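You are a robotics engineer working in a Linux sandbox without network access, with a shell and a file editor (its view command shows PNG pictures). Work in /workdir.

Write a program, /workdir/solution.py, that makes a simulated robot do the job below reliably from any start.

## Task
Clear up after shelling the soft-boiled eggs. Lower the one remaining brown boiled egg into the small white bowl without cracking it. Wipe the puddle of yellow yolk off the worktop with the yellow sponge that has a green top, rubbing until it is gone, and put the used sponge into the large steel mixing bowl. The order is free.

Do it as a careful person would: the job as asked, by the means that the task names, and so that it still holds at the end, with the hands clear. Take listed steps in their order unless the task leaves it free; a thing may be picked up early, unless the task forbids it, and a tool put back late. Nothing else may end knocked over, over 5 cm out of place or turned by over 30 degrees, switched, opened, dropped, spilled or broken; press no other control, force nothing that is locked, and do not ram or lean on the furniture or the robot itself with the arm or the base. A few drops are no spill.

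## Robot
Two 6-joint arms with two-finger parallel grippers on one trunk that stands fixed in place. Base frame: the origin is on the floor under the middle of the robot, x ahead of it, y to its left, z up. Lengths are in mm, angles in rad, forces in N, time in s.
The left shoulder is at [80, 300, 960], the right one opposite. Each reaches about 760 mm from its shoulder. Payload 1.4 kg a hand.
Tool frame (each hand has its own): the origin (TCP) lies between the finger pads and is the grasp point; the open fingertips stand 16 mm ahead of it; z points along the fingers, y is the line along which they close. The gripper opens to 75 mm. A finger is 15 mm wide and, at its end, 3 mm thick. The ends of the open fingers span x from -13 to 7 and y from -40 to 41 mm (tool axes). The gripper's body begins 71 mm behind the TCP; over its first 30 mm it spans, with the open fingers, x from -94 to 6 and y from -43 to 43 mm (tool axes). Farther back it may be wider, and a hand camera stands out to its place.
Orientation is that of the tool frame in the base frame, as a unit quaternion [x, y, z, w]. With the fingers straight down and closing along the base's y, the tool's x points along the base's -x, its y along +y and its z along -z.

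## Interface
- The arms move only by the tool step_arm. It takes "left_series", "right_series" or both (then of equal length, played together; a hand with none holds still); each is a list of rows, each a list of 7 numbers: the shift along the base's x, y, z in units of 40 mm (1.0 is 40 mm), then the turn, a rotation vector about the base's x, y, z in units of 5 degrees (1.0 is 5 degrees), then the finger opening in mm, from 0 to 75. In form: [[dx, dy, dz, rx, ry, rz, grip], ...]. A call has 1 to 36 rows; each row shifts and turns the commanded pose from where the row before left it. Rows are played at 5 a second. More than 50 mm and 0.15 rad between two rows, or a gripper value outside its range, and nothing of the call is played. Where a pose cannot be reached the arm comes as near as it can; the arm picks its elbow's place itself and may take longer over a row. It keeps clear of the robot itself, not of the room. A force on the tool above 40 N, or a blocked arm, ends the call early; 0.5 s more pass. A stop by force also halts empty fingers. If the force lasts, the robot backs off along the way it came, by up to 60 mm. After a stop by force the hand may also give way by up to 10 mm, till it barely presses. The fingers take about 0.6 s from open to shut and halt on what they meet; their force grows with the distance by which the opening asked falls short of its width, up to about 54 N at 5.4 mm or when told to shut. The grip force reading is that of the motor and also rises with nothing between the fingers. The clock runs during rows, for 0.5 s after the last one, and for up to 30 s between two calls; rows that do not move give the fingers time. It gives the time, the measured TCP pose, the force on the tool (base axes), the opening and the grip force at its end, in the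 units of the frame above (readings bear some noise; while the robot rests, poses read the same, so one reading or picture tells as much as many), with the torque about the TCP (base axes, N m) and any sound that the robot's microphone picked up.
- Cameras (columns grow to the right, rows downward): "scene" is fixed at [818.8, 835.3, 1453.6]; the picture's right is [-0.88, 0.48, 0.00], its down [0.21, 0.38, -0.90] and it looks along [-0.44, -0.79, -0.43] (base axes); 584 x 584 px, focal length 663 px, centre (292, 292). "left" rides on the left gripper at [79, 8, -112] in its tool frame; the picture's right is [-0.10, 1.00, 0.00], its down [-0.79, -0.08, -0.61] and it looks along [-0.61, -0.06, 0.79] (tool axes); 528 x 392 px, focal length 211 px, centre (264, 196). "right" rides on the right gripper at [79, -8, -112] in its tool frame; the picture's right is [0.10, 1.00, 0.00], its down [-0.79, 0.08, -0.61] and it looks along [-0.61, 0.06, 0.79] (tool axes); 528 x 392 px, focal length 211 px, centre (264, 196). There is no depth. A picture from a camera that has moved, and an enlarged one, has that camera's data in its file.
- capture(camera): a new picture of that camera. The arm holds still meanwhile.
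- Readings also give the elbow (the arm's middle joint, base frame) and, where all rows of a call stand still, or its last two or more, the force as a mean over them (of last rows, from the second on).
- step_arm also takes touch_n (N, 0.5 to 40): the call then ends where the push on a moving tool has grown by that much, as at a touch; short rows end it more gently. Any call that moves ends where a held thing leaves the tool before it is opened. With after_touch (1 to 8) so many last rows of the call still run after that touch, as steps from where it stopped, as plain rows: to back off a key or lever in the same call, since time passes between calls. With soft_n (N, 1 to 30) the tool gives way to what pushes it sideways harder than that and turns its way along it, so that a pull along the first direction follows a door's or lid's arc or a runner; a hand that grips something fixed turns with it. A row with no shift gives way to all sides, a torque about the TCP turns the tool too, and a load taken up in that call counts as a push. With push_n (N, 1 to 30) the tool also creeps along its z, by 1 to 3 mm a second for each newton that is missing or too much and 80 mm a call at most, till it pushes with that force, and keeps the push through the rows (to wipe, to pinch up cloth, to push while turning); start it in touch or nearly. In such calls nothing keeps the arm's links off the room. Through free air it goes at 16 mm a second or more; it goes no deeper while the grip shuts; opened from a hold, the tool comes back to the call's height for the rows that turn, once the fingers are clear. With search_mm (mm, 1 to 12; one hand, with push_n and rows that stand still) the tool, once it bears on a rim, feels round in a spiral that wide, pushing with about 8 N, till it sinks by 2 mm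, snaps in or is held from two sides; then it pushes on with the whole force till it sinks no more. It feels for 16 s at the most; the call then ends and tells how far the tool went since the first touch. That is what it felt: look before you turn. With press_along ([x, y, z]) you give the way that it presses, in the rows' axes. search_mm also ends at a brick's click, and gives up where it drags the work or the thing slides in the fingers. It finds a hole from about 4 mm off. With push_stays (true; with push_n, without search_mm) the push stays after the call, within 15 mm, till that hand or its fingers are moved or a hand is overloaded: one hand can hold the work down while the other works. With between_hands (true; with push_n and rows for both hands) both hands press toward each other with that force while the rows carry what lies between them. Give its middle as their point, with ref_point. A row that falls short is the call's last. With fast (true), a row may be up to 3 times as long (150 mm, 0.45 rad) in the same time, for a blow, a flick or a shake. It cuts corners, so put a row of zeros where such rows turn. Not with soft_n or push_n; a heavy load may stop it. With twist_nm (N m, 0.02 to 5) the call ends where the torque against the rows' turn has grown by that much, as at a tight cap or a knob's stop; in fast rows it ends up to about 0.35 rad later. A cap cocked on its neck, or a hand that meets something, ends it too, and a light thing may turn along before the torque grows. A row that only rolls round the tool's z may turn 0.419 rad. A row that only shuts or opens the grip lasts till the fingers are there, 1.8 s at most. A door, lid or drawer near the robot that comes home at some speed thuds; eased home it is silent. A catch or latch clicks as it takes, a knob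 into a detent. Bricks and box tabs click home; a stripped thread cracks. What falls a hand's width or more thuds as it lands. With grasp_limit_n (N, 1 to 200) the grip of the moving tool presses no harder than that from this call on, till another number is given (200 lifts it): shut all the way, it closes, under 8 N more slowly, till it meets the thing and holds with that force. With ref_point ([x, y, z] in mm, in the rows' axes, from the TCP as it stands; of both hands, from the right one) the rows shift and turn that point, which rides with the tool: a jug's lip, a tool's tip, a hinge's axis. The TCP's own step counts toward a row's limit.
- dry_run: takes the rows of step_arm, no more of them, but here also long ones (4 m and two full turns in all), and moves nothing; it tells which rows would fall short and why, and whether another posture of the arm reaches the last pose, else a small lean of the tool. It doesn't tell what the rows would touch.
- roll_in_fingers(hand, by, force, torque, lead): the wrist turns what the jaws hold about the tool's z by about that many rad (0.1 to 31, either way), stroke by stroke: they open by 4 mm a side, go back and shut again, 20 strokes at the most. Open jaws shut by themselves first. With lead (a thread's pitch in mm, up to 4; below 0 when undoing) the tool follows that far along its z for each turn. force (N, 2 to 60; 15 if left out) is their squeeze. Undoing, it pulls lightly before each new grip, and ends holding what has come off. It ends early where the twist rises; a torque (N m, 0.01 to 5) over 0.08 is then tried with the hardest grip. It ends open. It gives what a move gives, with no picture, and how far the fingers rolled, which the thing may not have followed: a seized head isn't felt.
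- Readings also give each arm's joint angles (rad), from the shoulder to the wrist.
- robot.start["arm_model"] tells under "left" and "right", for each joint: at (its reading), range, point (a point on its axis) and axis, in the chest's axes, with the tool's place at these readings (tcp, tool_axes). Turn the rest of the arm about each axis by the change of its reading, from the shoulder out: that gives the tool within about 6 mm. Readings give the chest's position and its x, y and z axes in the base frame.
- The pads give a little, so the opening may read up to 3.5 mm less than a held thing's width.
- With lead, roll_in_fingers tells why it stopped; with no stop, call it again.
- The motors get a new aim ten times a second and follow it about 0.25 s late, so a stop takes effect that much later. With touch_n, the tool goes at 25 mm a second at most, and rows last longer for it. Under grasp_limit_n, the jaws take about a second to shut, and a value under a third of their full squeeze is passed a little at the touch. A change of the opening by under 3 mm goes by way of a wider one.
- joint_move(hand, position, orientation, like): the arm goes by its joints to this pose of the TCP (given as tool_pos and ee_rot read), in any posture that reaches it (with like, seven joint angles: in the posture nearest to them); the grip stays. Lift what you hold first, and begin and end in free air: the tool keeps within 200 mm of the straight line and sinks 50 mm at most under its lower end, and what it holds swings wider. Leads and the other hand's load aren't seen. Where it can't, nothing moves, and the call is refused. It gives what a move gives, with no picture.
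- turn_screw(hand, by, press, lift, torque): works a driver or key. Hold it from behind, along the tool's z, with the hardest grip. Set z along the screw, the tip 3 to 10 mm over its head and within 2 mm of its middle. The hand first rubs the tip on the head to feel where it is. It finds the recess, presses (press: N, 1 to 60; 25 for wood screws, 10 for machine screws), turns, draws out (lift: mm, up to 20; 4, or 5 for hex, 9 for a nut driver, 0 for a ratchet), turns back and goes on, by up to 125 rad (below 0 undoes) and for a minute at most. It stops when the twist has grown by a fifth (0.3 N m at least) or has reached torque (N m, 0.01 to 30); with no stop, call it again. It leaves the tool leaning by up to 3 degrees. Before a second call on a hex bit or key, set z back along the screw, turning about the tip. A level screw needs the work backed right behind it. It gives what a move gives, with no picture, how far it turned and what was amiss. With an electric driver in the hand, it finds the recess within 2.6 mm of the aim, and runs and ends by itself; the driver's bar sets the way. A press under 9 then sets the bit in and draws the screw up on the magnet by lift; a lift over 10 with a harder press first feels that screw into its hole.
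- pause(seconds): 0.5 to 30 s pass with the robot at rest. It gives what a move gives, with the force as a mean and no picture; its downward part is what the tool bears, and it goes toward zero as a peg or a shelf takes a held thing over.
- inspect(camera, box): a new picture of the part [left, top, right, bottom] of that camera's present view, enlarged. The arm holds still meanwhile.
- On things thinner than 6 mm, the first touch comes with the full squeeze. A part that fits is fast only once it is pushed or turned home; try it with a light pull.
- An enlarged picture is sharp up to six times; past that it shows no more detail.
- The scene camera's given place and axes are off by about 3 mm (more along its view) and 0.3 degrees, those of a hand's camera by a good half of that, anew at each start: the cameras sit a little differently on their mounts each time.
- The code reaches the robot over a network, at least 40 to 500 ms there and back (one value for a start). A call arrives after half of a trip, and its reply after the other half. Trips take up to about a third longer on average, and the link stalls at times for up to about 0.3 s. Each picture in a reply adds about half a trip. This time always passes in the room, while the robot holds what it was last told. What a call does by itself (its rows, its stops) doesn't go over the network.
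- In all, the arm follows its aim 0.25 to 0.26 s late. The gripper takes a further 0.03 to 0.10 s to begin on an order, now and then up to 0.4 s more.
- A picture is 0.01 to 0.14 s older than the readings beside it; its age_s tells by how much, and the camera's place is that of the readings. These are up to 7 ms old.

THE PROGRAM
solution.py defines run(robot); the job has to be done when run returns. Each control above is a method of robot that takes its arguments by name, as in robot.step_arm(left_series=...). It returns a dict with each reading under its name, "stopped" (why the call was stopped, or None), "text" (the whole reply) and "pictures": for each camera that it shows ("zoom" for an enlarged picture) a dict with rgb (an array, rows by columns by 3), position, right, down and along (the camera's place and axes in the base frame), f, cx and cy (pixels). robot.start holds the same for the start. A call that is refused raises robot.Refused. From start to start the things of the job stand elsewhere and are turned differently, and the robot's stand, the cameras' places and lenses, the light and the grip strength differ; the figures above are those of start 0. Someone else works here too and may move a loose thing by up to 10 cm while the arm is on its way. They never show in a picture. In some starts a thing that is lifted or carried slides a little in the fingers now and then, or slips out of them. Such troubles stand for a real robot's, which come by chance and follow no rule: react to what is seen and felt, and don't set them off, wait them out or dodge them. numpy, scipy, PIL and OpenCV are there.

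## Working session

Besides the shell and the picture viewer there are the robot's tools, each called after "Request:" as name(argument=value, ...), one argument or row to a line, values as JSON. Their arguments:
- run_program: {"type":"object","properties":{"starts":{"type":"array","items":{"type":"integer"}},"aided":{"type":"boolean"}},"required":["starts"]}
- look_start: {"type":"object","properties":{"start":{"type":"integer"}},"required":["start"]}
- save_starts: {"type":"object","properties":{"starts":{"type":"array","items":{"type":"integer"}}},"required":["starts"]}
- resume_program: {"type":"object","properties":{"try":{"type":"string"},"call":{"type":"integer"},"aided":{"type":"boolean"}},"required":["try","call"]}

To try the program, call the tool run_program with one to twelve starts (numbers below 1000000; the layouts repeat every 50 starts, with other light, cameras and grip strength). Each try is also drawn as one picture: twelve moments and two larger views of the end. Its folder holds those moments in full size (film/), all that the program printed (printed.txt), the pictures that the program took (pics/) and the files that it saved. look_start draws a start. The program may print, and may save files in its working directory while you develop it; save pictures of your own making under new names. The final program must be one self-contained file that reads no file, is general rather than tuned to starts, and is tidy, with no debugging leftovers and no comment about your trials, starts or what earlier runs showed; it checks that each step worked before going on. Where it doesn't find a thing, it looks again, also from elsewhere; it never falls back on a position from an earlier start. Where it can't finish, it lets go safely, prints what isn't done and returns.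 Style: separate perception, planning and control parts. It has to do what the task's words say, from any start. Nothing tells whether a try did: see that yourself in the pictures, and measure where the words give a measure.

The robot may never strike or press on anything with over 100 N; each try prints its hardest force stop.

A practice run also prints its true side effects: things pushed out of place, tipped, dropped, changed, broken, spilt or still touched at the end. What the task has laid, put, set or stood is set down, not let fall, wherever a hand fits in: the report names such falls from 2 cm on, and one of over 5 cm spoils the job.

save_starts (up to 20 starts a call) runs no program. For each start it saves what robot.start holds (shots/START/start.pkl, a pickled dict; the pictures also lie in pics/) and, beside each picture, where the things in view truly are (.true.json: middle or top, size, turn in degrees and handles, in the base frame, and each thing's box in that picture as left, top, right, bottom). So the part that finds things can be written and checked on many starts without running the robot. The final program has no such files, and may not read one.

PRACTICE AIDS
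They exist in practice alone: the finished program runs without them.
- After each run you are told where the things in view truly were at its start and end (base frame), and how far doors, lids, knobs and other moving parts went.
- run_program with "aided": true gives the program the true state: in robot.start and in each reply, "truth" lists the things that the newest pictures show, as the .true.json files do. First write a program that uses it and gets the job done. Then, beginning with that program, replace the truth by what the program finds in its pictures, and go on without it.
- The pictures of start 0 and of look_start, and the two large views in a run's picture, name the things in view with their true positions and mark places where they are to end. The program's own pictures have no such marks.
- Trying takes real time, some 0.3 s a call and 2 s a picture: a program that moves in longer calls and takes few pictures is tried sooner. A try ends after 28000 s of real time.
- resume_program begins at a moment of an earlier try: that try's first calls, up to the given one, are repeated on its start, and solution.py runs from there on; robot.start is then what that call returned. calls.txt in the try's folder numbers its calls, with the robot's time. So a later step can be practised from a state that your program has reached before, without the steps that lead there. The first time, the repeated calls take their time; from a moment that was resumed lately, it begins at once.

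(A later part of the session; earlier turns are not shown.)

```bash
cd /workdir && cat src/2_plan.py
```

```text
# ======================================================================================
# Planning
# ======================================================================================

OPEN = 75.0
NUDGE_OPENING = 32.0
SPONGE_GRIP_HEIGHT = 9.0  # of the TCP over the sponge's middle: the fingertips stay off the worktop


def tool_axes(heading, tilt, roll=0.0):
    """Fingers leaning from straight down toward a heading, then rolled; all in degrees."""
    return yawed(heading) @ about(Y, -np.radians(tilt)) @ np.diag([-1.0, 1.0, -1.0]) @ yawed(roll)


def angle_between(a, b):
    return np.degrees(np.linalg.norm(rotation_vector(a @ np.swapaxes(b, -1, -2)), axis=-1))


class ArmModel:
    """An arm's kinematics, with the joint offsets by which the hand differs from its readings.

    Joints: base, shoulder, elbow, wrist pitch, wrist yaw, roll.
    """
    SHOULDER, UPPER, FORE, LINK, ELBOW_BEND = 20.0, 264.0, 252.3, 74.0, 0.240
    WRIST = np.array([-44.0, 0.0, -166.5])
    LONGEST, EASY = 513.0, 490.0  # from the shoulder to the wrist's pitch joint
    LOW = np.array([-1.5, -1.2, 0.0, -1.5, -1.45, -2.0])
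    HIGH = np.array([1.5, 2.0, 2.9, 1.5, 1.45, 2.0])

    def __init__(self, base):
        self.base = base
        self.offsets = np.zeros(4)
        self.sightings = []

    def bearing(self, point):
        return math.degrees(math.atan2(point[1] - self.base[1], point[0] - self.base[0]))

    def offset_axes(self, place, axes):
        """The axes of the base, of the three pitch joints, of the yaw and of the roll."""
        pitch = unit(np.cross(UP, place + axes @ self.WRIST - self.base))
        roll = axes[..., 2] + 0 * pitch
        return np.stack([UP + 0 * pitch, pitch, unit(np.cross(pitch, roll)), roll], axis=-1)

    def true_axes(self, place, read):
        return rotation(self.offset_axes(place, read) @ self.offsets) @ read

    def read_axes(self, place, true):
        read = true
        for _ in range(3):
            read = rotation(-self.offset_axes(place, read) @ self.offsets) @ true
        return read

    def calibrate(self, place, read, normals, weights):
        """Find the offsets that make the room's edges, as seen so far, run along the base's axes."""
        axes = self.offset_axes(place, read)
        if len(normals) < 30:
            return
        if not self.sightings:
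            turns = np.radians(grid(*[np.arange(-10, 10.1, 1.25)] * 3))
            votes = np.exp(-(np.abs(rotation(turns) @ normals.T).min(axis=1) / 0.018) ** 2) @ weights
            self.offsets = np.linalg.pinv(axes) @ turns[votes.argmax()]
        self.sightings.append((axes, normals, weights))

        def residuals(offsets):
            skews = [np.abs(n @ rotation(a @ offsets).T).min(axis=1) * w / 0.012 for a, n, w in self.sightings]
            skews = np.concatenate(skews)
            return np.concatenate([skews / np.sqrt(1 + skews ** 2), offsets / 0.04])

        self.offsets = least_squares(residuals, self.offsets, x_scale=0.01, max_nfev=30).x

    def inverse(self, place, read):
        """Joint angles, and the stretch that the pose asks of the arm."""
        wrist = place + read @ self.WRIST - self.base
        base = np.arctan2(wrist[..., 1], wrist[..., 0])
        local = about(UP, -base) @ read
        pitch = np.arctan2(local[..., 0, 2], local[..., 2, 2]) % (2 * math.pi)
        yaw = np.arcsin(np.clip(local[..., 1, 2], -1, 1))
        roll = np.arctan2(local[..., 1, 0], local[..., 1, 1])
        out = np.linalg.norm(wrist[..., :2], axis=-1) - self.SHOULDER - self.LINK * np.sin(pitch)
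        up = wrist[..., 2] - self.LINK * np.cos(pitch)
        stretch = np.hypot(out, up)
        elbow = np.arccos((np.clip(stretch, 50, self.LONGEST) ** 2 - self.UPPER ** 2 - self.FORE ** 2)
                          / (2 * self.UPPER * self.FORE))
        shoulder = np.arctan2(out, up) - np.arctan2(self.FORE * np.sin(elbow), self.UPPER + self.FORE * np.cos(elbow))
        elbow = elbow + self.ELBOW_BEND
        return np.stack([base, shoulder, elbow, pitch - shoulder - elbow, yaw, roll], axis=-1), stretch

    def forward(self, joints):
        base, shoulder, elbow, bend, yaw, roll = np.moveaxis(joints, -1, 0)
        pitch = shoulder + elbow + bend
        links = ((self.UPPER, shoulder), (self.FORE, shoulder + elbow - self.ELBOW_BEND), (self.LINK, pitch))
        out = self.SHOULDER + sum(length * np.sin(angle) for length, angle in links)
        up = sum(length * np.cos(angle) for length, angle in links)
        read = about(UP, base) @ about(Y, pitch) @ about(X, -yaw) @ about(UP, roll)
        return self.base + np.stack([out * np.cos(base), out * np.sin(base), up], axis=-1) - read @ self.WRIST, read

    def nearest(self, place, true):
        """The pose itself or, where the arm cannot take it, one near it that it can."""
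        joints, _ = self.inverse(place, self.read_axes(place, true))
        place, read = self.forward(np.clip(joints, self.LOW, self.HIGH))
        return place, self.true_axes(place, read)

    def strain(self, place, true):
        """0 for an easy pose, about 5 at the end of the reach or of a joint's range, steeply more beyond."""
        joints, stretch = self.inverse(place, self.read_axes(place, true))
        room = np.minimum(joints - self.LOW, self.HIGH - joints).min(axis=-1)
        tight = np.maximum((stretch - self.EASY) / (self.LONGEST - self.EASY), 1 - room / 0.15).clip(0)
        return 5 * tight ** 2 + 100 * (tight - 1).clip(0)


def hand_points(opening):
    """Points on the hand, in the tool frame: those of the fingers' ends, and all the others."""
    def fingers(heights):
        points = []
        for z in heights:
            back = np.interp(z, (-57, -40, -20, 0, 16), (-94, -48, -27, -15, -8))
            thick = np.interp(z, (-57, 0, 16), (26, 5, 3))
            sides = np.outer((-1, 1), (opening / 2, opening / 2 + thick)).ravel()
            points.append(grid(np.linspace(back, 6, 2 + int(-back / 25)), sides, [z]))
        return np.vstack(points)

    plate = grid((-94, -60, -25, 6), np.linspace(-43, 43, 5), (-72, -89))
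    ring = yawed(np.arange(0, 360, 45))[:, :, 0] * 29
    housing = np.vstack([ring + (-44, 0, z) for z in (-103, -118, -140, -165, -190)])
    stalk = grid(np.linspace(-15, 75, 10), (-7, 7), (-4, 4))
    stalk[:, 2] += -123.5 + 0.09 * stalk[:, 0]
    camera = grid((-11, 11), (-19, 0, 19), (-11, 11)) @ about(Y, -0.65).T + (86, 0, -120)
    return fingers((16, 4, -8)), np.vstack([fingers((-20, -32, -44, -57, -69)), plate, housing, stalk, camera])


def placed(points, place, axes):
    """Points of the tool frame in the base frame, for one pose or many."""
    return points @ np.swapaxes(axes, -1, -2) + place[..., None, :]


def gap_to_bowl(points, shape, foot, hollow=False):
    """Distance from a bowl's wall, below 0 inside it; with `hollow`, the plain distance."""
    spot = np.stack([flat_distance(points, foot), points[..., 2] - foot[2]], axis=-1)
    wall = np.array(shape.wall if hollow else shape.wall + ((0, shape.height),), float)
    gap = np.inf
    for a, b in zip(wall, wall[1:]):
        along = ((spot - a) @ (b - a) / ((b - a) @ (b - a))).clip(0, 1)
        gap = np.minimum(gap, np.linalg.norm(spot - a - along[..., None] * (b - a), axis=-1))
    inside = (height_over_bowl(points, shape, foot) > 0) & (spot[..., 1] < shape.height)
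    return gap if hollow else np.where(inside, -gap, gap)


def height_over_bowl(points, shape, foot):
    return points[..., 2] - foot[2] - np.interp(flat_distance(points, foot), *np.array(shape.wall).T)


class Worktop:
    """What is known of the things on the worktop."""

    def __init__(self):
        self.bowls = {}
        self.egg = None
        self.sponge = None
        self.yolk = None

    def gap(self, points, skip=None):
        """The least distance of these points from all things but `skip`."""
        gaps = [np.full(points.shape[:-1], 500.0)]
        gaps += [gap_to_bowl(points, shape, foot) for shape, foot in self.bowls.items() if shape is not skip]
        if self.egg is not None and self.egg is not skip:
            gaps.append(np.linalg.norm(points - self.egg.centre, axis=-1) - EGG_HALF[0])
        if self.sponge is not None and self.sponge is not skip:
            gaps.append((np.abs((points - self.sponge.centre) @ self.sponge.axes) - SPONGE_HALF).max(axis=-1))
        return np.min(gaps, axis=0).min(axis=-1)


def crowding(gap, wanted):
    """0 with the wanted gap, 5 with half of it, 20 at a touch."""
    return 20 * (1 - gap / wanted).clip(0) ** 2


def pose_cost(model, worktop, place, axes, opening, target):
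    """How awkward poses are in which the fingers work on `target`."""
    place = place + 0 * axes[..., 0]
    cost = model.strain(place, axes)
    likely = cost < cost.min() + 40
    tips, rest = (placed(points, place[likely], axes[likely]) for points in hand_points(opening))
    cost[likely] += (crowding(np.minimum(worktop.gap(tips, target), worktop.gap(rest, target)), 32)
                     + crowding(rest[..., 2].min(axis=-1) - WORKTOP, 24))
    cost[~likely] += 100
    return cost


def straight(start, end, step=35.0, turn=6.0):
    """Evenly spaced poses after `start`, up to `end`."""
    count = max(1, math.ceil(np.linalg.norm(end[0] - start[0]) / step), math.ceil(angle_between(start[1], end[1]) / turn))
    share = np.arange(1, count + 1)[:, None] / count
    return start[0] + share * (end[0] - start[0]), rotation(share * rotation_vector(end[1] @ start[1].T)) @ start[1]


def plan_route(model, worktop, start, end, body):
    """Poses that lead from `start` to `end` and keep the points of `body` off the things."""
    def detours(pose):
        inward = unit((model.base - pose[0]) * (1, 1, 0))
        return [model.nearest(pose[0] + UP * up + inward * back, pose[1])
                for up, back in ((0, 0), (45, 0), (95, 0), (150, 40), (0, 50), (70, 70), (140, 130))]

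    def cost(a, b):
        length = np.linalg.norm(b[0] - a[0])
        points = placed(body, *model.nearest(*straight(a, b, step=15)))
        tight = crowding(worktop.gap(points), 35) + crowding(points[..., 2].min(axis=-1) - WORKTOP, 25)
        return tight.mean() * (length + 2 * angle_between(a[1], b[1])) / 15 + length / 40

    firsts = [(cost(start, pose), pose) for pose in detours(start)]
    lasts = [(cost(pose, end), pose) for pose in detours(end)]
    (_, first), (_, last) = min(itertools.product(firsts, lasts),
                                key=lambda pair: pair[0][0] + cost(pair[0][1], pair[1][1]) + pair[1][0])
    return [first, last, end]


def backed_off(pose, distance):
    """A pose from which the open fingers can slide down round what lies at `pose`."""
    place, axes = pose
    return place + unit(0.6 * UP - axes[:, 2]) * distance, axes


def plan_look(model, target, height, before):
    """A pose this high over the worktop, and short of the target, from which the camera sees it."""
    heading = model.bearing(target)
    place = np.array([*target[:2], WORKTOP + height]) - yawed(heading)[:, 0] * before
    tilts = np.arange(15.0, 60.0, 2.0)
    axes = tool_axes(heading, tilts)
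    return model.nearest(place, axes[(model.strain(place, axes) + tilts / 10).argmin()])


def plan_egg_grasp(model, worktop, present):
    """The pads should meet the egg squarely, that is along one of its own axes."""
    egg = worktop.egg
    swing, tilt = grid(np.arange(-80, 81, 4), np.arange(14, 55, 3)).T
    axes = tool_axes(model.bearing(egg.centre) + swing, tilt)
    place = egg.centre + UP * 3 + axes[..., 0] * 3
    along = axes[..., 1] @ egg.axes[:, 0]
    skew = np.abs(along) * np.sqrt((1 - along ** 2).clip(0))
    cost = (pose_cost(model, worktop, place, axes, OPEN, egg) + 5 * skew + (swing / 40) ** 2
            + ((tilt - 26) / 15) ** 2 + angle_between(axes, present) / 25)
    best = cost.argmin()
    note('egg grasp', swing[best], tilt[best], cost[best])  #DEV
    return (place[best], axes[best]), cost[best]


def plan_sponge_grasp(model, worktop, sponge):
    """A grip across the sponge's width in which it can also be rubbed flat over the yolk."""
    end, tilt, behind = grid((0, 180), np.arange(20, 53, 2), (3, 10, 17, 24)).T
    ahead = yawed(sponge.yaw + end)[..., 0]
    axes = tool_axes(sponge.yaw + end, tilt)
    place = sponge.centre + UP * SPONGE_GRIP_HEIGHT - ahead * behind[:, None]
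    heading = model.bearing(worktop.yolk)
    wiping = worktop.yolk + UP * 25 + np.outer(25 - behind, yawed(heading)[:, 0])
    wiping = model.strain(wiping, tool_axes(heading, tilt))
    awkward = pose_cost(model, worktop, place, axes, OPEN, worktop.sponge)
    cost = awkward + np.minimum(wiping, 5 + wiping / 10) + ((tilt - 28) / 20) ** 2 + (behind / 14) ** 2
    best = cost.argmin()
    return (place[best], axes[best]), cost[best] - (cost - awkward).min()


def plan_nudge(model, worktop):
    """How the fingertips, pressed on the sponge's top, can slide and turn it to where it can be gripped.

    Gives the opening, the tool's axes at the start, the shift and the turn in degrees.
    """
    sponge = worktop.sponge
    swings = np.arange(-75.0, 76.0, 15.0)
    styles = [(tilt, 0) for tilt in (25, 35, 44, 52)] + list(itertools.product((55, 63, 70), (-80, 80)))
    tilt, roll = np.repeat(np.array(styles, float), len(swings), axis=0).T
    swing = np.tile(swings, len(styles))
    axes = tool_axes(model.bearing(sponge.centre) + swing, tilt, roll)

    def press_cost(centre):
        cost = (swing / 60) ** 2 + (tilt / 60) ** 2
        for opening, group in ((NUDGE_OPENING, roll == 0), (0.0, roll != 0)):
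            place, _ = pressing_pose(centre, axes[group])
            cost[group] += pose_cost(model, worktop, place, axes[group], opening, sponge)
        return cost.reshape(len(styles), len(swings))

    first, options = press_cost(sponge.centre), []
    spare = max(sponge.centre[0] - worktop.yolk[0], 0.0)  # the worktop surely reaches as near as the yolk
    for pull, aside in grid(np.linspace(0, spare, 1 + round(spare / 30)), (-40, 0, 40)):
        shift = np.array([-pull, aside, 0.0])
        centre = sponge.centre + shift
        last = press_cost(centre)
        tight = (crowding(worktop.gap(centre[None], sponge) - 54, 20)
                 + crowding(flat_distance(centre, worktop.yolk) - 65, 35))
        for steps in range(-6, 7):
            turn = 15.0 * steps
            _, grasp = plan_sponge_grasp(model, worktop, Thing(centre, yawed(sponge.yaw + turn)))
            skew = wrap(sponge.yaw + turn - model.bearing(centre), 180)
            outcome = (min(2 * grasp, 25 + flat_distance(centre, model.base) / 10) + (skew / 25) ** 2 * (grasp < 12)
                       + tight + np.linalg.norm(shift) / 40 + abs(turn) / 60)
            for style, index in np.ndindex(first.shape):
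                if 0 <= index + steps < len(swings) and (steps == 0 or styles[style][1] == 0) and (pull or steps):
                    options.append((outcome + first[style, index] + last[style, index + steps], style, index, shift, turn))
    cost, style, index, shift, turn = min(options, key=lambda option: option[0])
    note('nudge', cost, styles[style], swings[index], shift, turn)  #DEV
    return (0.0 if styles[style][1] else NUDGE_OPENING), axes[style * len(swings) + index], shift, turn


def pressing_pose(centre, axes):
    """The pose in which the fingertips touch the middle of the sponge's top."""
    return centre + UP * (SPONGE_HALF[2] + 4) - axes @ np.array([-1.0, 0.0, 14.0]), axes


def plan_set_down(model, worktop, shape, load, opening):
    """How to bring `load` (points in the tool frame) lowest into a bowl with the hand clear of the rim.

    Gives the pose over the bowl, the pose in it, and the few mm that may be left under the load there.
    """
    foot = worktop.bowls[shape]
    heading = model.bearing(foot)
    outward = yawed(heading)[:, 0]
    swing, tilt, ahead, spare = grid((-24, 0, 24), np.arange(0, 61, 3), np.arange(-24, 25, 6), (0, 4, 8)).T
    axes = tool_axes(heading + swing, tilt)
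    place = foot + np.outer(ahead, outward) - axes @ load.mean(axis=0)
    place[:, 2] += spare - height_over_bowl(placed(load, place, axes), shape, foot).min(axis=-1)
    heights = placed(load, place, axes)[..., 2]
    over = place + np.outer(foot[2] + shape.height + 28 - heights.min(axis=-1), UP - 0.1 * outward)
    middle = heights.mean(axis=-1)
    cost = (model.strain(place, axes) + 0.2 * model.strain(over - 15 * outward, axes)
            + ((middle - middle.min()) / 7) ** 2 + spare / 3 + (swing / 20) ** 2 + (ahead / 16) ** 2)
    likely = np.argsort(cost)[:400]
    hand = hand_points(opening)[1]
    gap = np.inf
    for share in (0.0, 0.15, 0.3, 0.5, 0.75):
        points = placed(hand, *model.nearest(place[likely] + share * (over - place)[likely], axes[likely]))
        gap = np.minimum(gap, gap_to_bowl(points, shape, foot, hollow=True).min(axis=-1))
        gap = np.minimum(gap, np.minimum(worktop.gap(points, shape), points[..., 2].min(axis=-1) - WORKTOP))
    choice = (cost[likely] + 1.5 * crowding(gap, 17)).argmin()
    best = likely[choice]
    note('set down', swing[best], tilt[best], 'spare', spare[best], 'ahead', ahead[best], 'middle', middle[best], middle.min(), 'gap', gap[choice], 'cost', cost[best])  #DEV
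    return model.nearest(over[best], axes[best]), (place[best], axes[best]), spare[best]
```

```bash
cd /workdir && cat src/3_ctl.py; cat src/9_dev.py
```

```text
# ======================================================================================
# Control
# ======================================================================================

EGG_SQUEEZE, SPONGE_SQUEEZE = 7.0, 9.0  # N
ATTEMPTS = 7


class Setback(Exception):
    """A step did not work out; the part of the job that it belongs to is begun again."""


class Arm:
    """Moves one arm and takes its pictures. All poses are corrected by the arm's calibration."""

    def __init__(self, robot, side):
        self.robot, self.side = robot, side
        joints = np.array(robot.start["arm_model"][side]["point"]) + robot.start["chest position"]
        self.model = ArmModel(np.array([*joints[0, :2], joints[1, 2]]))
        self.grip = OPEN
        self.squeeze = 200.0
        self.held = None  # the thing in the fingers, in the tool frame
        self.load = np.zeros((0, 3))  # its surface
        self.level = WORKTOP  # the worktop's height by this arm's readings
        self._take_readings(robot.start)
        self.aim = (self.place, self.read_axes)
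        self.model.calibrate(self.place, self.read_axes, *straight_edges(View(robot.start["pictures"][side])))

    @property
    def pose(self):
        return self.place, self.model.true_axes(self.place, self.read_axes)

    @property
    def aimed_pose(self):
        return self.aim[0], self.model.true_axes(*self.aim)

    @property
    def lag(self):
        """How far the aim lies beyond the hand."""
        return self.aim[0] - self.place

    def _take_readings(self, reply):
        self.place = np.array(reply[f"{self.side}_tool_pos"], float)
        self.read_axes = Rotation.from_quat(reply[f"{self.side}_ee_rot"]).as_matrix()
        self.width = reply[f"{self.side}_width"]

    def _play(self, rows):
        for first in range(0, len(rows), 36):
            try:
                reply = self.robot.step_arm(**{f"{self.side}_series": rows[first:first + 36]},
                                            grasp_limit_n=self.squeeze)
            except self.robot.Refused as refusal:
                self.aim = (self.place, self.read_axes)
                raise Setback(f"a move was refused ({refusal})") from refusal
            self._take_readings(reply)
            trace(self, reply, len(rows))  #DEV
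            if reply["stopped"]:
                self.aim = (self.place, self.read_axes)
                raise Setback(reply["stopped"])
        if self.held is not None and self.width < 15:
            raise Setback("the fingers have lost what they held")

    def follow(self, poses, speed=150.0):
        """Aim along straight lines through these poses, at this speed in mm/s."""
        rows = []
        for pose in poses:
            if np.linalg.norm(pose[0] - self.aim[0]) < 0.3 and angle_between(pose[1], self.aimed_pose[1]) < 0.3:
                continue
            places, axes = self.model.nearest(*straight(self.aimed_pose, pose, speed / 5, min(6.0, speed / 10)))
            for place, read in zip(places, self.model.read_axes(places, axes)):
                shift, turn = place - self.aim[0], np.degrees(rotation_vector(read @ self.aim[1].T))
                parts = math.ceil(max(np.linalg.norm(shift) / 45, np.linalg.norm(turn) / 8, 1))
                rows += [[*map(float, shift / 40 / parts), *map(float, turn / 5 / parts), self.grip]] * parts
                self.aim = (place, read)
        self._play(rows)

    def reach(self, pose, speed=50.0):
        """Bring the hand itself, not just its aim, to a nearby pose."""
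        self.follow([(pose[0] + self.lag.clip(-16, 16), pose[1])], speed)

    def settle(self, pose, sideways=1.5, otherwise=4.0):
        """Correct what the soft joints leave over, most finely along the line of closing."""
        for _ in range(3):
            miss = pose[0] - self.place
            across = (miss @ pose[1][:, 1]) * pose[1][:, 1]
            if np.linalg.norm(miss - across) > otherwise:
                self.shift(across + 0.7 * (miss - across).clip(-12, 12), speed=30)
            elif np.linalg.norm(across) > sideways:
                self.shift(across, speed=30)
            else:
                return

    def shift(self, by, speed=80.0):
        self.follow([(self.aim[0] + by, self.aimed_pose[1])], speed)

    def travel(self, worktop, pose, speed=150.0):
        body = np.vstack([*hand_points(max(self.grip, self.width)), self.load])[::3]
        self.follow(plan_route(self.model, worktop, self.aimed_pose, (pose[0] + UP * 3, pose[1]), body), speed)

    def wait(self, seconds):
        self._play([[0.0] * 6 + [self.grip]] * math.ceil(seconds * 5))

    def open(self, opening=OPEN):
        self.held, self.load, self.grip = None, np.zeros((0, 3)), float(min(opening, OPEN))
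        self.wait(0.4)

    def close(self, squeeze):
        """Shut the fingers with a limited force, and wait till they have come to rest."""
        self.grip, self.squeeze = 0.0, squeeze
        for _ in range(6):
            before = self.width
            try:
                self.wait(0.4)
            except Setback:
                continue
            if abs(before - self.width) < 1:
                return

    def hold(self, thing, surface):
        """Note a thing as gripped: the fingers have drawn it to their middle."""
        place, axes = self.pose
        self.held = Thing((thing.centre - place) @ axes * (1, 0, 1), axes.T @ thing.axes)
        self.load = surface @ self.held.axes.T + self.held.centre

    def carried(self):
        """The held thing in the base frame."""
        place, axes = self.pose
        return Thing(place + axes @ self.held.centre, axes @ self.held.axes)

    def look(self):
        view = View(self.robot.capture(camera=self.side)["pictures"][self.side])
        if view.origin[2] > WORKTOP + 110:
            self.model.calibrate(self.place, self.read_axes, *straight_edges(view))
        view.turn(self.pose[1] @ self.read_axes.T, self.place)
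        keep(self, view)  #DEV
        return view


class Job:
    """What both parts of the job need: finding things, coming near them and setting them down."""

    def __init__(self, robot, arm, worktop):
        self.robot, self.arm, self.worktop = robot, arm, worktop

    def scene(self):
        return View(self.robot.capture(camera="scene")["pictures"]["scene"])

    def note_bowls(self, view):
        for shape in (WHITE_BOWL, STEEL_BOWL):
            foot = find_bowl(view, shape, least=0.34)
            known = self.worktop.bowls.get(shape)
            if foot is not None and (known is None or flat_distance(foot, known) > 30):
                self.worktop.bowls[shape] = foot
                compare(shape.name, 'scene', foot)  #DEV

    def look_round(self, first=None):
        """Pictures of the worktop by the hand's camera, from one place after another."""
        model = self.arm.model
        side = math.copysign(1, model.base[1])
        spots = [np.array([x, side * y, WORKTOP]) for x, y in ((500, 150), (660, 120), (560, 420), (400, 60), (400, 380))]
        for spot in spots if first is None else [first] + spots:
            self.arm.travel(self.worktop, plan_look(model, spot, height=190, before=110))
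            yield self.arm.look()

    def locate(self, name, finder):
        """Find a thing with the scene camera, or else with the hand's."""
        view = self.scene()
        self.note_bowls(view)
        found = finder(view)
        views = self.look_round()
        while found is None:
            view = next(views, None)
            if view is None:
                raise Setback(f"the {name} is nowhere to be seen")
            found = finder(view)
        compare(name, 'locate', found)  #DEV
        return found

    def park(self):
        base = self.arm.model.base
        heading = math.copysign(15, base[1])
        place = np.array([*base[:2], WORKTOP + 160]) + yawed(heading)[:, 0] * 225
        self.arm.travel(self.worktop, (place, tool_axes(heading, 15)), speed=190)

    def hover(self, name, finder, plan, gaps):
        """Come nearer in stages, looking anew at each, till the open fingers are just short of a thing."""
        arm, stage = self.arm, 0
        goal = plan()
        for _ in range(len(gaps) + 6):
            pose = backed_off(goal, gaps[stage])
            if stage == 0:
                arm.travel(self.worktop, arm.model.nearest(*pose))
            else:
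                arm.reach(pose, speed=70)
            seen = finder(arm.look(), arm.level)
            if seen is None:
                raise Setback(f"the {name} is no longer in view")
            compare(name, f'stage {stage}', seen)  #DEV
            moved = flat_distance(seen.centre, getattr(self.worktop, name).centre)
            setattr(self.worktop, name, seen)
            before, goal = goal, plan()
            turned = angle_between(before[1], goal[1])
            if moved > (40 if stage == 0 else 14) or turned > (30 if stage == 0 else 14):
                stage = 0
            elif stage < len(gaps) - 1:
                stage += 1
            else:
                return goal
        raise Setback(f"the {name} does not keep still")

    def descend_round(self, goal, gap):
        self.arm.reach(backed_off(goal, gap))
        self.arm.settle(backed_off(goal, gap), otherwise=7.0)
        self.arm.reach(backed_off(goal, 2), speed=45)
        self.arm.settle(goal, sideways=3.0)

    def sight_bowl(self, shape):
        """Hold the load short of the bowl and find the bowl from there."""
        arm, bowls = self.arm, self.worktop.bowls
        for _ in range(4):
            if shape not in bowls:
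                bowls[shape] = self.locate(shape.name, lambda view: find_bowl(view, shape, least=0.33))
            arm.travel(self.worktop, plan_look(arm.model, bowls[shape], shape.height + 75, before=75), speed=120)
            foot = find_bowl(arm.look(), shape, arm.level, near=bowls[shape], slack=8)
            if foot is None:
                bowls[shape] = self.locate(shape.name, lambda view: find_bowl(view, shape, least=0.3))
                continue
            compare(shape.name, 'hand', foot)  #DEV
            moved, bowls[shape] = flat_distance(foot, bowls[shape]), foot
            if moved < 40:
                return
        raise Setback(f"the {shape.name} could not be made out")

    def set_down(self, shape, opening):
        """Lower the held thing into a bowl till it rests there, let go, and draw the hand out."""
        arm = self.arm
        for _ in range(3):
            self.sight_bowl(shape)
            over, inside, spare = plan_set_down(arm.model, self.worktop, shape, arm.load, opening)
            arm.reach(over, speed=90)
            foot = find_bowl(arm.look(), shape, arm.level, near=self.worktop.bowls[shape], slack=8)
            compare(shape.name, 'over', foot)  #DEV
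            if foot is not None and flat_distance(foot, self.worktop.bowls[shape]) < 15:
                break
        way_out = unit(over[0] - inside[0])
        arm.reach((inside[0] + way_out * 45, inside[1]), speed=60)
        arm.reach((inside[0] + way_out * 14, inside[1]), speed=45)
        arm.reach((inside[0] - UP * (0 if spare else 4), inside[1]), speed=25)
        for _ in range(0 if spare else 2):
            if arm.place[2] > inside[0][2] - 2:
                break
            inside = (arm.place, inside[1])
            arm.shift(-5 * UP, speed=20)
        arm.open(opening)
        arm.follow([(over[0] + UP * 8, over[1])], speed=70)

    def lies_in(self, shape, colour):
        """Whether a thing of this colour is to be seen in the bowl."""
        foot = self.worktop.bowls[shape]
        self.arm.travel(self.worktop, plan_look(self.arm.model, foot, shape.height + 110, before=45))
        view = self.arm.look()
        share = share_in_bowl(view, colour(view), shape, foot)
        note('share in', shape.name, share)  #DEV
        return share > 0.015

    def recover(self):
        """After a setback: keep what is still held, else open; and rise clear."""
        arm = self.arm
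        try:
            if arm.held is not None:
                arm.close(arm.squeeze)
            if arm.held is None or arm.width < 15:
                arm.open()
            arm.follow([(np.array([*arm.place[:2], max(arm.place[2], WORKTOP + 135)]), arm.pose[1])], speed=80)
        except Setback as setback:
            print(f"While backing off: {setback}")

    def carry_out(self):
        for _ in range(ATTEMPTS):
            try:
                self.attempt()
                break
            except Setback as setback:
                print(f"Trying again: {setback}")
                self.recover()
        self.park()


class EggJob(Job):
    """Lowers the egg into the white bowl."""
    done = False

    def attempt(self):
        if self.arm.held is None:
            self.pick_up()
        self.set_down(WHITE_BOWL, opening=self.arm.width + 9)
        if not self.lies_in(WHITE_BOWL, egg_colour):
            raise Setback("the egg is not to be seen in the bowl")
        self.done = True

    def plan_grasp(self):
        goal, cost = plan_egg_grasp(self.arm.model, self.worktop, self.arm.pose[1])
        if cost > 45:
            raise Setback("the egg lies where the fingers cannot get round it")
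        return goal

    def pick_up(self):
        arm, worktop = self.arm, self.worktop
        worktop.egg = self.locate("egg", find_egg)
        goal = self.hover("egg", find_egg, self.plan_grasp, gaps=(125, 55))
        self.descend_round(goal, 42)
        egg = find_egg(arm.look(), arm.level)
        compare('egg', 'between', egg)  #DEV
        if egg is None or np.any(np.abs((egg.centre - arm.place) @ arm.pose[1] - (-3, 0, 0)) > (7, 9, 10)):
            raise Setback("the egg is not between the fingers")
        note('egg in tool', (egg.centre - arm.place) @ arm.pose[1])  #DEV
        arm.close(EGG_SQUEEZE)
        if not 36 < arm.width < 62:
            raise Setback("the fingers did not close on the egg")
        arm.hold(egg, EGG_SURFACE[::5])
        worktop.egg = None
        arm.follow([backed_off(arm.aimed_pose, 45)], speed=50)


class SpongeJob(Job):
    """Wipes up the yolk and puts the sponge into the steel bowl."""
    wiped = False
    done = False

    def attempt(self):
        if self.arm.held is None:
            self.pick_up()
        if not self.wiped:
            self.wipe()
        self.set_down(STEEL_BOWL, opening=72)
        if not self.lies_in(STEEL_BOWL, green_colour):
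            raise Setback("the sponge is not to be seen in the bowl")
        self.done = True

    def find_yolk(self):
        worktop = self.worktop
        guess = find_puddle(self.scene(), sponge=worktop.sponge)
        for view in self.look_round(worktop.sponge.centre if guess is None else guess):
            worktop.yolk = find_puddle(view, sponge=find_sponge(view))
            note('yolk', guess, worktop.yolk)  #DEV
            if worktop.yolk is not None:
                return
        raise Setback("the yolk is nowhere to be seen")

    def plan_grasp(self):
        return plan_sponge_grasp(self.arm.model, self.worktop, self.worktop.sponge)

    def sight_sponge(self):
        arm, worktop = self.arm, self.worktop
        for _ in range(4):
            arm.travel(worktop, plan_look(arm.model, worktop.sponge.centre, height=125, before=55))
            seen = find_sponge(arm.look(), arm.level)
            if seen is None:
                break
            compare('sponge', 'sight', seen)  #DEV
            moved, worktop.sponge = flat_distance(seen.centre, worktop.sponge.centre), seen
            if moved < 40:
                return
        raise Setback("the sponge is no longer in view")

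    def nudge(self):
        """Press the fingertips on the sponge, and slide and turn it."""
        arm, sponge = self.arm, self.worktop.sponge
        opening, axes, shift, turn = plan_nudge(arm.model, self.worktop)
        arm.open(opening)
        touch = pressing_pose(sponge.centre, axes)
        arm.travel(self.worktop, arm.model.nearest(touch[0] + UP * 55, axes))
        arm.reach((touch[0] + UP * 18, axes))
        lag = arm.lag - UP * 15
        arm.follow([(touch[0] + lag, axes)], speed=35)
        shift = shift + unit(shift) * 10
        poses = [pressing_pose(sponge.centre + lag + share * shift, yawed(share * turn) @ axes)
                 for share in np.linspace(0.25, 1, 4)]
        arm.follow(poses, speed=40)
        arm.shift(-arm.lag * (0.7, 0.7, 0))
        arm.shift(UP * 65)
        arm.open()

    def pick_up(self):
        arm, worktop = self.arm, self.worktop
        worktop.sponge = self.locate("sponge", find_sponge)
        if worktop.yolk is None:
            self.find_yolk()
        for bearable in (4, 7, 10, 14, 20):
            self.sight_sponge()
            note('sponge grasp cost', self.plan_grasp()[1])  #DEV
            if self.plan_grasp()[1] < bearable:
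                break
            self.nudge()
        else:
            raise Setback("the sponge lies where the fingers cannot get round it")

        def plan():
            goal, cost = self.plan_grasp()
            if cost > bearable + 10:
                raise Setback("the sponge now lies awkwardly")
            return goal

        goal = self.hover("sponge", find_sponge, plan, gaps=(85, 48))
        self.descend_round(goal, 40)
        arm.look()  #DEV
        arm.close(SPONGE_SQUEEZE)
        arm.look()  #DEV
        if not 30 < arm.width < 60:
            raise Setback("the fingers did not close on the sponge")
        arm.hold(worktop.sponge, SPONGE_SURFACE)
        arm.level = np.clip(worktop.sponge.centre[2] - SPONGE_HALF[2], WORKTOP - 8, WORKTOP + 8)
        worktop.sponge = None
        arm.follow([backed_off(arm.aimed_pose, 50)], speed=60)

    def flat_pose(self, spot, height):
        """The pose that holds the sponge flat, this high over a spot of the worktop."""
        arm = self.arm
        forward = math.copysign(1, arm.held.axes[2, 0])
        axes = yawed(arm.model.bearing(self.worktop.yolk) + 90 * (1 - forward)) @ arm.held.axes.T
        return np.array([*spot[:2], arm.level + SPONGE_HALF[2] + height]) - axes @ arm.held.centre, axes

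    def inspect_worktop(self):
        arm, yolk = self.arm, self.worktop.yolk
        arm.travel(self.worktop, plan_look(arm.model, yolk, height=175, before=55), speed=120)
        spots, share = find_smears(arm.look(), np.array([*yolk[:2], arm.level]), 95, arm.carried())
        note('smears', len(spots), 'seen', share, *((spots.min(0) - yolk, spots.max(0) - yolk) if len(spots) else ()))  #DEV
        return spots

    def rub(self, spot):
        arm = self.arm
        arm.travel(self.worktop, self.flat_pose(spot, 45), speed=120)
        arm.reach(self.flat_pose(spot, 16))
        arm.settle(self.flat_pose(spot, 16), otherwise=6)
        place, axes = self.flat_pose(spot, -10)
        place = place + arm.lag
        arm.follow([(place, axes)], speed=25)
        arm.wait(2.0)
        angles = np.arange(0, 4 * 360, 30)
        radii = np.interp(angles, (0, 720, 1260, 1410), (10, 32, 32, 5))
        arm.follow([(place + offset, axes) for offset in yawed(angles)[:, :, 0] * radii[:, None]], speed=90)
        arm.follow([(place + UP * 50, axes)], speed=70)

    def wipe(self):
        for _ in range(6):
            spots = self.inspect_worktop()
            if len(spots) < 5:
                break
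            middle, _ = cv2.minEnclosingCircle(spots[:, :2].astype(np.float32))
            self.rub(np.array(middle))
        self.wiped = True


def run(robot):
    robot = Recorder(robot)  #DEV
    worktop = Worktop()
    egg_job = EggJob(robot, Arm(robot, "left"), worktop)
    sponge_job = SpongeJob(robot, Arm(robot, "right"), worktop)
    view = View(robot.start["pictures"]["scene"])
    egg_job.note_bowls(view)
    worktop.egg, worktop.sponge = find_egg(view), find_sponge(view)
    for job in (egg_job, sponge_job):
        job.arm.shift(-X * np.clip(job.arm.place[0] - 275, 0, 70), speed=150)
        job.park()
    egg_job.carry_out()
    sponge_job.carry_out()
    note('RESULT', egg_job.done, sponge_job.wiped, sponge_job.done)  #DEV
    finale(robot, worktop)  #DEV


# ---- development only
import pickle, sys
np.set_printoptions(precision=1, suppress=True, linewidth=200)
TRUTH, KEPT, LOGF = {}, [], []
NAMES = {'egg': 'boiled egg', 'white bowl': 'cereal bowl', 'steel bowl': 'steel mixing bowl', 'sponge': 'sponge'}
_print = print
def note(*a):
    if not LOGF: LOGF.append(open('log.txt', 'w'))
    _print(*[f'{x:.2f}' if isinstance(x, float) else x for x in a], file=LOGF[0], flush=True)
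    if a[0] == 'RESULT': _print(*a)
def print(*a):
    note('!!', *a); _print(*a)
class Recorder:
    def __init__(self, robot):
        self.r, self.start, self.Refused = robot, robot.start, robot.Refused
        self.eat(robot.start)
    def eat(self, reply):
        for t in reply.pop('truth', []):
            old = TRUTH.get(t['name'])
            TRUTH[t['name']] = t
            if old and 'bowl' in t['name'] and np.linalg.norm(np.subtract(old['centre'], t['centre'])) > 1.5: note('MOVED', t['name'], old['centre'], t['centre'])
        return reply
    def __getattr__(self, n):
        return lambda **k: self.eat(getattr(self.r, n)(**k))
def tyaw(t):
    if 'corners' not in t: return t['yaw']
    c = np.array(t['corners']); a, b = c[0]-c[1], c[2]-c[1]
    d = a if np.linalg.norm(a[:2]) > np.linalg.norm(b[:2]) else b
    return wrap(math.degrees(math.atan2(d[1], d[0])), 180)
def trace(arm, r, n):
    t = TRUTH.get('boiled egg' if arm.side == 'left' else 'sponge')
    extra = {k: v for k, v in r.items() if isinstance(v, str) and k not in ('text', 'stopped')}
    p, A = arm.pose
    tt = f"| {np.array(t['centre']).astype(int)} y{tyaw(t):.0f} {t.get('top_z','')} tool {np.round((t['centre'] - p) @ A).astype(int)}" if t else ''
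    f = sys._getframe(2); names = []
    while f and len(names) < 3: names.append(f.f_code.co_name); f = f.f_back
    note(f"{r['clock']:.0f} {arm.side[0]} {'<'.join(x for x in names if x != 'follow')} {n}", p, f"h{math.degrees(math.atan2(-A[0,1],A[1,1])):.0f} t{math.degrees(math.acos(-A[2,2])):.0f}", 'lag', np.round(arm.lag).astype(int), f"F{np.linalg.norm(r[arm.side+'_force']):.0f} w{arm.width} {r[arm.side+'_finger_force']}", tt, extra or '')
def compare(name, tag, found):
    t = TRUTH.get(NAMES[name])
    if found is None: return note('  see', name, tag, None)
    if isinstance(found, Thing):
        note('  see', name, tag, found.centre, round(found.yaw), *(('err', found.centre - t['centre'], round(wrap(found.yaw - tyaw(t), 180))) if t else ()))
    else:
        note('  see', name, tag, found, *(('err', (found - t['centre'])[:2]) if t else ()))
def keep(arm, view):
    f = sys._getframe(2)
    KEPT.append(dict(rgb=view.rgb, position=view.origin, right=view.axes[0], down=view.axes[1], along=view.axes[2], f=view.focal, cx=view.middle[0]+.5, cy=view.middle[1]+.5,
                     side=arm.side, pose=arm.pose, read=arm.read_axes, level=arm.level, width=arm.width, held=arm.held and (arm.held.centre, arm.held.axes), truth=dict(TRUTH), tag=f.f_code.co_name))
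    pickle.dump(KEPT[-1], open(f'view{len(KEPT)-1:02d}.pkl', 'wb'))
    note('  view', len(KEPT) - 1, f.f_code.co_name, 'offsets', np.degrees(arm.model.offsets))
def finale(robot, worktop):
    if worktop.yolk is not None:
        u, v = np.clip(View(robot.start['pictures']['scene']).project(worktop.yolk), 90, 584 - 90)
        robot.inspect(camera='scene', box=[int(u - 90), int(v - 90), int(u + 90), int(v + 90)])
```

View /workdir/runs/006_start1/film.png

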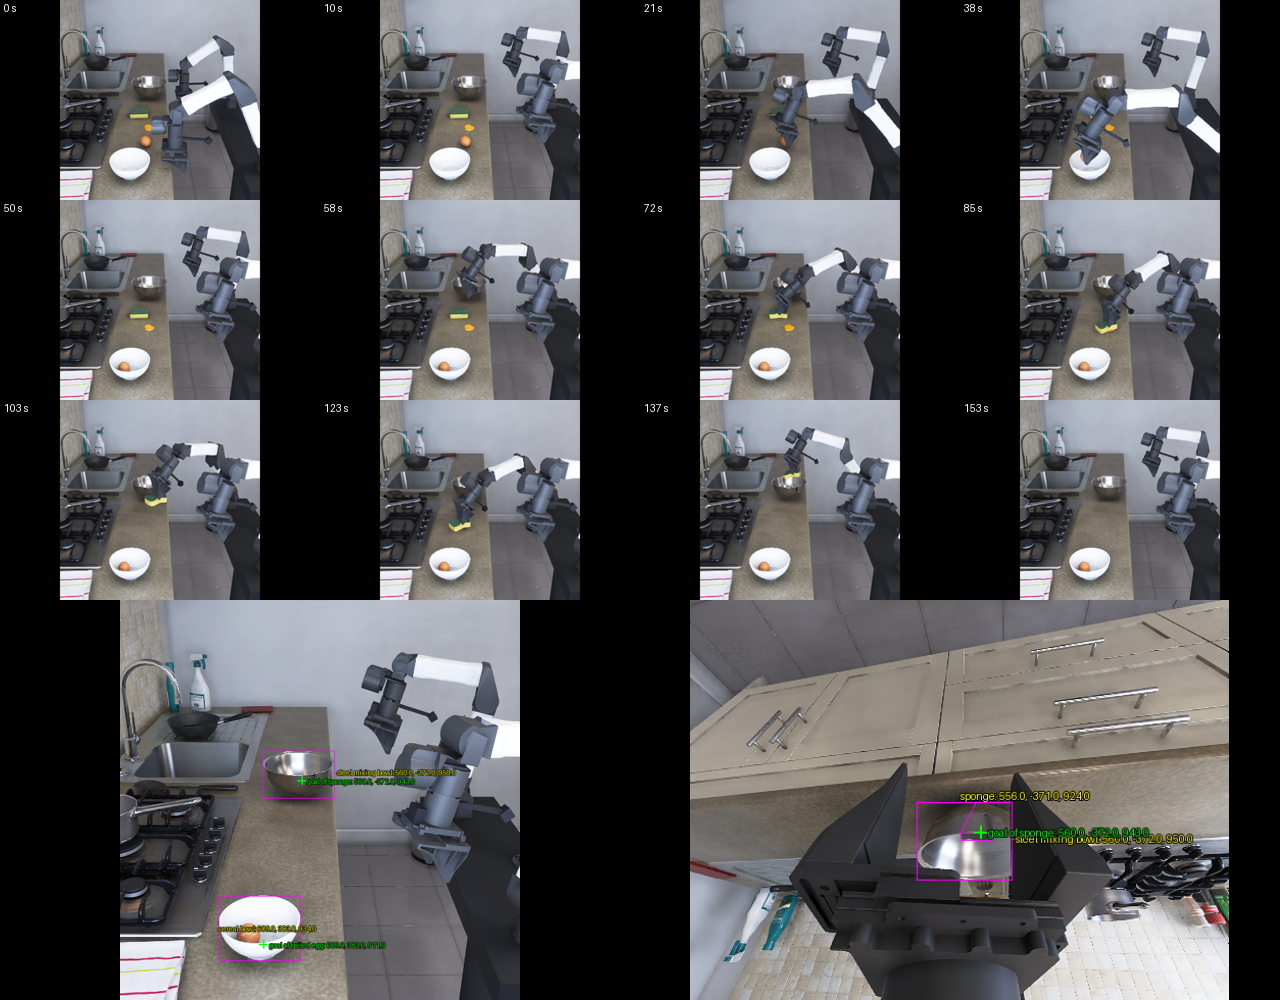

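```bash
cd /workdir && cat runs/006_start1/calls.txt | head -50; ls runs/006_start1/pics; cat runs/006_start1/printed.txt; cat runs/004_start1/printed.txt | head -80
```

```text
1 3.2 s step_arm
2 5.7 s step_arm
3 6.9 s step_arm
4 9.2 s step_arm
5 9.5 s capture
6 14.8 s step_arm
7 15.1 s capture
8 17.3 s step_arm
9 17.7 s capture
10 19.3 s step_arm
11 21.1 s step_arm
12 22.2 s step_arm
13 22.6 s capture
14 25.9 s step_arm
15 27.2 s step_arm
16 29.1 s step_arm
17 32.1 s step_arm
18 32.5 s capture
19 35.5 s step_arm
20 35.8 s capture
21 38.2 s step_arm
22 40.1 s step_arm
23 41.5 s step_arm
24 42.9 s step_arm
25 45.1 s step_arm
26 46.8 s step_arm
27 47.2 s capture
28 50.0 s step_arm
29 50.4 s capture
30 52.0 s capture
31 55.7 s step_arm
32 56.1 s capture
33 58.3 s step_arm
34 58.6 s capture
35 60.6 s step_arm
36 61.0 s capture
37 62.7 s step_arm
38 63.0 s capture
39 64.8 s step_arm
40 66.6 s step_arm
41 67.6 s step_arm
42 67.9 s capture
43 71.6 s step_arm
44 72.8 s step_arm
45 74.0 s step_arm
46 74.3 s capture
47 76.4 s step_arm
48 78.8 s step_arm
49 79.1 s capture
50 81.4 s step_arm
000_left.json
000_left.png
000_right.json
000_right.png
000_scene.json
000_scene.png
006_scene.json
006_scene.png
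009_left.json
009_left.png
011_left.json
011_left.png
016_left.json
016_left.png
022_left.json
022_left.png
025_left.json
025_left.png
034_left.json
034_left.png
036_scene.json
036_scene.png
037_scene.json
037_scene.png
039_right.json
039_right.png
042_right.json
042_right.png
044_right.json
044_right.png
046_right.json
046_right.png
051_right.json
051_right.png
056_right.json
056_right.png
060_right.json
060_right.png
072_right.json
072_right.png
087_right.json
087_right.png
089_right.json
089_right.png
092_right.json
092_right.png
100_right.json
100_right.png
102_zoom.json
102_zoom.png
RESULT True True True
yolk [558.7  25.5 900. ]
1.7 left up p [ 378.5  297.8 1010.9] err [  1.5  -0.3 -14.7] [ 0.   1.  -0.1] f [-1.   0.4 -1.4] w 75.0 0.0 None [] {}
3.6 right up p [ 286.1 -300.2 1019.8] err [-0.3 -0.4 -4.8] [-0.   0.8 -0. ] f [ 0.2  0.6 -2.4] w 75.0 0.0 None [] {}
5.8 left  p [ 503.   184.  1000.1] err [ 0.1  2.  -1.8] [-0.2 -0.5 -0.4] f [-3.6  1.  -1. ] w 75.0 0.0 None [] {}
7.4 left  p [529.3 184.1 958.8] err [-2.1 -0.4 -2.2] [ 0.1 -0.6  0.1] f [-3.   0.3  1.1] w 75.0 0.0 None [] {}
9.5 left  p [556.3 186.5 921.6] err [-3.7 -0.5 -6.4] [0.4 0.2 0.1] f [-5.5  1.4 -0.5] w 75.0 0.1 None [] {}
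10.6 left settle p [563.5 186.3 926.7] err [-0.2 -1.2 -3.7] [ 0.1 -0.6  0.1] f [-9.7  2.4 -2.3] w 75.0 0.0 None [] {}
11.6 left settle p [560.9 187.3 921.9] err [ 0.7 -0.9 -5.8] [ 0.2 -0.2  0. ] f [ 3.2 -0.8  1.9] w 75.0 0.0 None [] {}
   snap 0 left at egg [('boiled egg', [560.0, 187.0, 920.0], '', ''), ('sponge', [608.0, -102.0, 916.0], [[654.0, -130.0, 929.0], [651.0, -70.0, 903.0], [562.0, -74.0, 903.0], [565.0, -134.0, 903.0]], 932.0)]
15.7 left grip p [559.9 187.3 919.7] err [-0.3 -0.9 -8. ] [0.3 0.1 0. ] f [-2.8  1.7  0.4] w 54.6 6.5 None [] {}
clock: 15.7
left_tool_pos: [559.9, 187.3, 919.7]
left_ee_rot: [-0.041, 0.953, 0.016, 0.3]
left_force: [-2.8, 1.7, 0.4]
left_mean force: [-1.2, 0.23, -0.04]
left_ft_torque: [-0.03, -0.07, 0.01]
left_width: 54.6
left_finger_force: 6.5
left_joint angles: [0.264, 0.588, 0.0, 1.37, 0.604, 1.773, 0.288]
left_elbow: [220.8, 256.8, 1179.9]
right_tool_pos: [286.4, -300.3, 1020.2]
right_ee_rot: [-0.004, 1.0, -0.004, -0.004]
right_force: [-0.6, 0.1, -0.6]
right_mean force: [0.63, 0.55, -1.3]
right_ft_torque: [0.01, 0.01, 0.0]
right_width: 75.0
right_finger_force: 0.0
right_joint angles: [0.003, 0.01, 0.0, 1.656, 1.482, 1.578, -0.005]
right_elbow: [83.1, -300.1, 1224.0]
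left joints allow a turn about the tool's z of: [2.443, -1.745]
chest position: [0.0, 0.1, 960.0]
chest axes: [[1.0, 0.0, 0.0], [0.0, 1.0, 0.0], [0.0, 0.0, 1.0]]
   snap 1 left egg held [('boiled egg', [560.0, 187.0, 920.0], '', ''), ('sponge', [608.0, -102.0, 916.0], [[654.0, -130.0, 929.0], [651.0, -70.0, 903.0], [562.0, -74.0, 903.0], [565.0, -134.0, 903.0]], 932.0)]
18.6 left  p [ 557.7  188.4 1030.1] err [-2.5  0.2 -7.6] [0.3 0.2 0. ] f [-9.   2.8 -6.7] w 54.6 6.6 None [] {}
   snap 2 left egg up [('boiled egg', [558.0, 188.0, 1031.0], '', ''), ('sponge', [608.0, -102.0, 916.0], [[654.0, -130.0, 929.0], [651.0, -70.0, 903.0], [562.0, -74.0, 903.0], [565.0, -134.0, 903.0]], 932.0)]
21.9 left  p [ 607.1  381.4 1027.7] err [-1.9 -0.6 -2.3] [ 0.5 -0.8  0.3] f [-3.5 -1.2  0.1] w 54.6 6.4 None [] {}
   snap 3 left egg over [('boiled egg', [609.0, 383.0, 1029.0], '', ''), ('sponge', [608.0, -102.0, 916.0], [[654.0, -130.0, 929.0], [651.0, -70.0, 903.0], [562.0, -74.0, 903.0], [565.0, -134.0, 903.0]], 932.0)]
24.8 left  p [606.2 381.2 930.1] err [ -2.8  -0.8 -19.9] [-0.   1.7  0.2] f [9.3 1.4 1.5] w 54.6 6.4 None [] {}
   snap 4 left egg in [('boiled egg', [606.0, 383.0, 930.0], '', ''), ('sponge', [608.0, -102.0, 916.0], [[654.0, -130.0, 929.0], [651.0, -70.0, 903.0], [562.0, -74.0, 903.0], [565.0, -134.0, 903.0]], 932.0)]
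26.7 left  p [607.2 381.3 928.3] err [ -1.8  -0.7 -17.7] [-0.1  1.4  0. ] f [ 7.3  1.1 -0.1] w 54.6 6.2 None [] {}
28.1 left  p [609.3 381.9 927.7] err [  0.3  -0.1 -14.3] [0.2 0.6 0.1] f [7.4 1.  1.6] w 54.6 6.4 None [] {}
29.6 left  p [611.  382.  927.5] err [  2.    0.  -10.5] [0.2 0.1 0.1] f [7.2 1.2 1.1] w 54.6 6.4 None [] {}
31.0 left  p [613.  382.3 927.4] err [ 4.   0.3 -6.6] [ 0.2 -0.6  0.1] f [7.9 1.5 3. ] w 54.6 6.8 None [] {}
32.4 left  p [614.4 382.5 927. ] err [ 5.4  0.5 -3. ] [ 0.4 -1.1  0.1] f [7.6 2.1 3.9] w 54.6 6.2 None [] {}
33.8 left  p [615.5 382.8 926.8] err [6.5 0.8 0.8] [ 0.3 -1.6  0. ] f [ 6.8 -0.4  4.2] w 54.6 5.9 None [] {}
35.4 left  p [617.4 382.8 926.3] err [8.4 0.8 4.3] [ 0.4 -2.4  0. ] f [7.4 0.5 4.3] w 54.6 5.9 None [] {}
   snap 5 left egg down [('boiled egg', [618.0, 385.0, 928.0], '', ''), ('sponge', [608.0, -102.0, 916.0], [[654.0, -130.0, 929.0], [651.0, -70.0, 903.0], [562.0, -74.0, 903.0], [565.0, -134.0, 903.0]], 932.0)]
   snap 6 scene egg down [('boiled egg', [618.0, 385.0, 928.0], '', ''), ('sponge', [608.0, -102.0, 916.0], [[654.0, -130.0, 929.0], [651.0, -70.0, 903.0], [562.0, -74.0, 903.0], [565.0, -134.0, 903.0]], 932.0)]
38.1 left grip p [617.9 382.  927.9] err [8.9 0.  5.9] [ 0.2 -2.6 -0. ] f [ 1.3 -0.2  2.7] w 68.3 0.1 None [] {}
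   snap 7 left egg rel [('boiled egg', [619.0, 386.0, 928.0], '', ''), ('sponge', [608.0, -102.0, 916.0], [[654.0, -130.0, 929.0], [651.0, -70.0, 903.0], [562.0, -74.0, 903.0], [565.0, -134.0, 903.0]], 932.0)]
41.2 left  p [ 580.4  381.  1027.3] err [  1.4  -1.  -14.7] [-0.1  0.8  0.3] f [-6.2 -1.4 -4.3] w 68.6 0.1 None [] {}
43.7 left  p [ 356.4  349.5 1074.2] err [ 6.4 -0.5 -5.8] [ 0.3 -0.7  0.1] f [ 2.2 -0.8  3.5] w 68.6 0.0 None [] {}
46.7 right  p [ 487.3 -123.  1117.7] err [-0.7 -1.   1.7] [ 0.3 -0.2  0. ] f [2.9 1.5 2.9] w 75.0 0.0 None [] {}
48.8 right  p [ 555.6 -101.9  983.9] err [0.7 1.6 6.7] [ 0.2 -0.7 -0.2] f [0.1 1.7 1.5] w 75.0 0.1 None [] {}
49.8 right settle p [ 554.2 -103.6  971.3] err [-0.1  1.5  0.9] [-0.1 -0.1 -0.1] f [8.  4.6 2.8] w 75.0 0.2 None [] {}
50.9 right settle p [ 553.9 -104.4  974.1] err [-1.1  0.6 -2.2] [-0.   0.1 -0.2] f [-8.5 -3.2 -3.3] w 75.0 0.0 None [] {}
53.5 right  p [ 595.5 -101.4  927. ] err [-2.5  0.6  2. ] [-0.1  0.1 -0.2] f [-8.1 -4.2 -2.7] w 75.0 0.0 None [] {}
54.5 right settle p [ 597.9 -102.2  923.8] err [-2.6  0.4  3.8] [-0.  -0.1 -0.2] f [-4.7 -1.8  0.4] w 75.0 0.0 None [] {}
   snap 8 right at sp [('boiled egg', [619.0, 385.0, 928.0], '', ''), ('sponge', [608.0, -102.0, 916.0], [[654.0, -130.0, 929.0], [651.0, -70.0, 903.0], [562.0, -74.0, 903.0], [565.0, -134.0, 903.0]], 932.0)]
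56.7 right grip p [ 599.7 -101.6  924.7] err [-0.8  1.   4.7] [ 0.1 -0.4 -0. ] f [-4.3 -1.   0.3] w 60.4 1.8 None [] {}
58.8 right grip p [ 600.7 -101.5  925.3] err [0.2 1.1 5.3] [ 0.2 -0.7 -0.1] f [1.3 0.7 2.1] w 55.9 4.3 None [] {}
60.0 right grip p [ 601.  -100.8  926.5] err [0.5 1.8 6.5] [ 0.2 -0.8 -0. ] f [7.9 3.2 2. ] w 53.2 3.5 stopped in row 1 (right hand): the held thing left the tool; the commanded pose is now the measured one [] {'stopped in row 1 (right hand)': 'the held thing left the tool; the commanded pose is now the measured one'}
clock: 60.0
left_tool_pos: [356.1, 349.8, 1073.4]
left_ee_rot: [-0.042, 0.951, 0.016, 0.305]
left_force: [-0.2, -0.2, -0.5]
left_mean force: [1.65, -0.44, 1.24]
left_ft_torque: [-0.01, -0.01, -0.03]
left_width: 68.6
left_finger_force: 0.1
left_joint angles: [-0.183, -0.243, 0.0, 1.738, 1.026, 1.52, -0.079]
left_elbow: [17.1, 291.9, 1216.0]
right_tool_pos: [601.0, -100.8, 926.5]
right_ee_rot: [-0.016, 0.943, 0.007, 0.332]
right_force: [7.9, 3.2, 2.0]
right_mean force: [-4.16, -1.72, 0.08]
right_ft_torque: [0.02, 0.08, -0.01]
right_width: 53.2
right_finger_force: 3.5
right_joint angles: [0.394, 0.824, 0.0, 0.97, 0.702, 1.791, 0.286]
```

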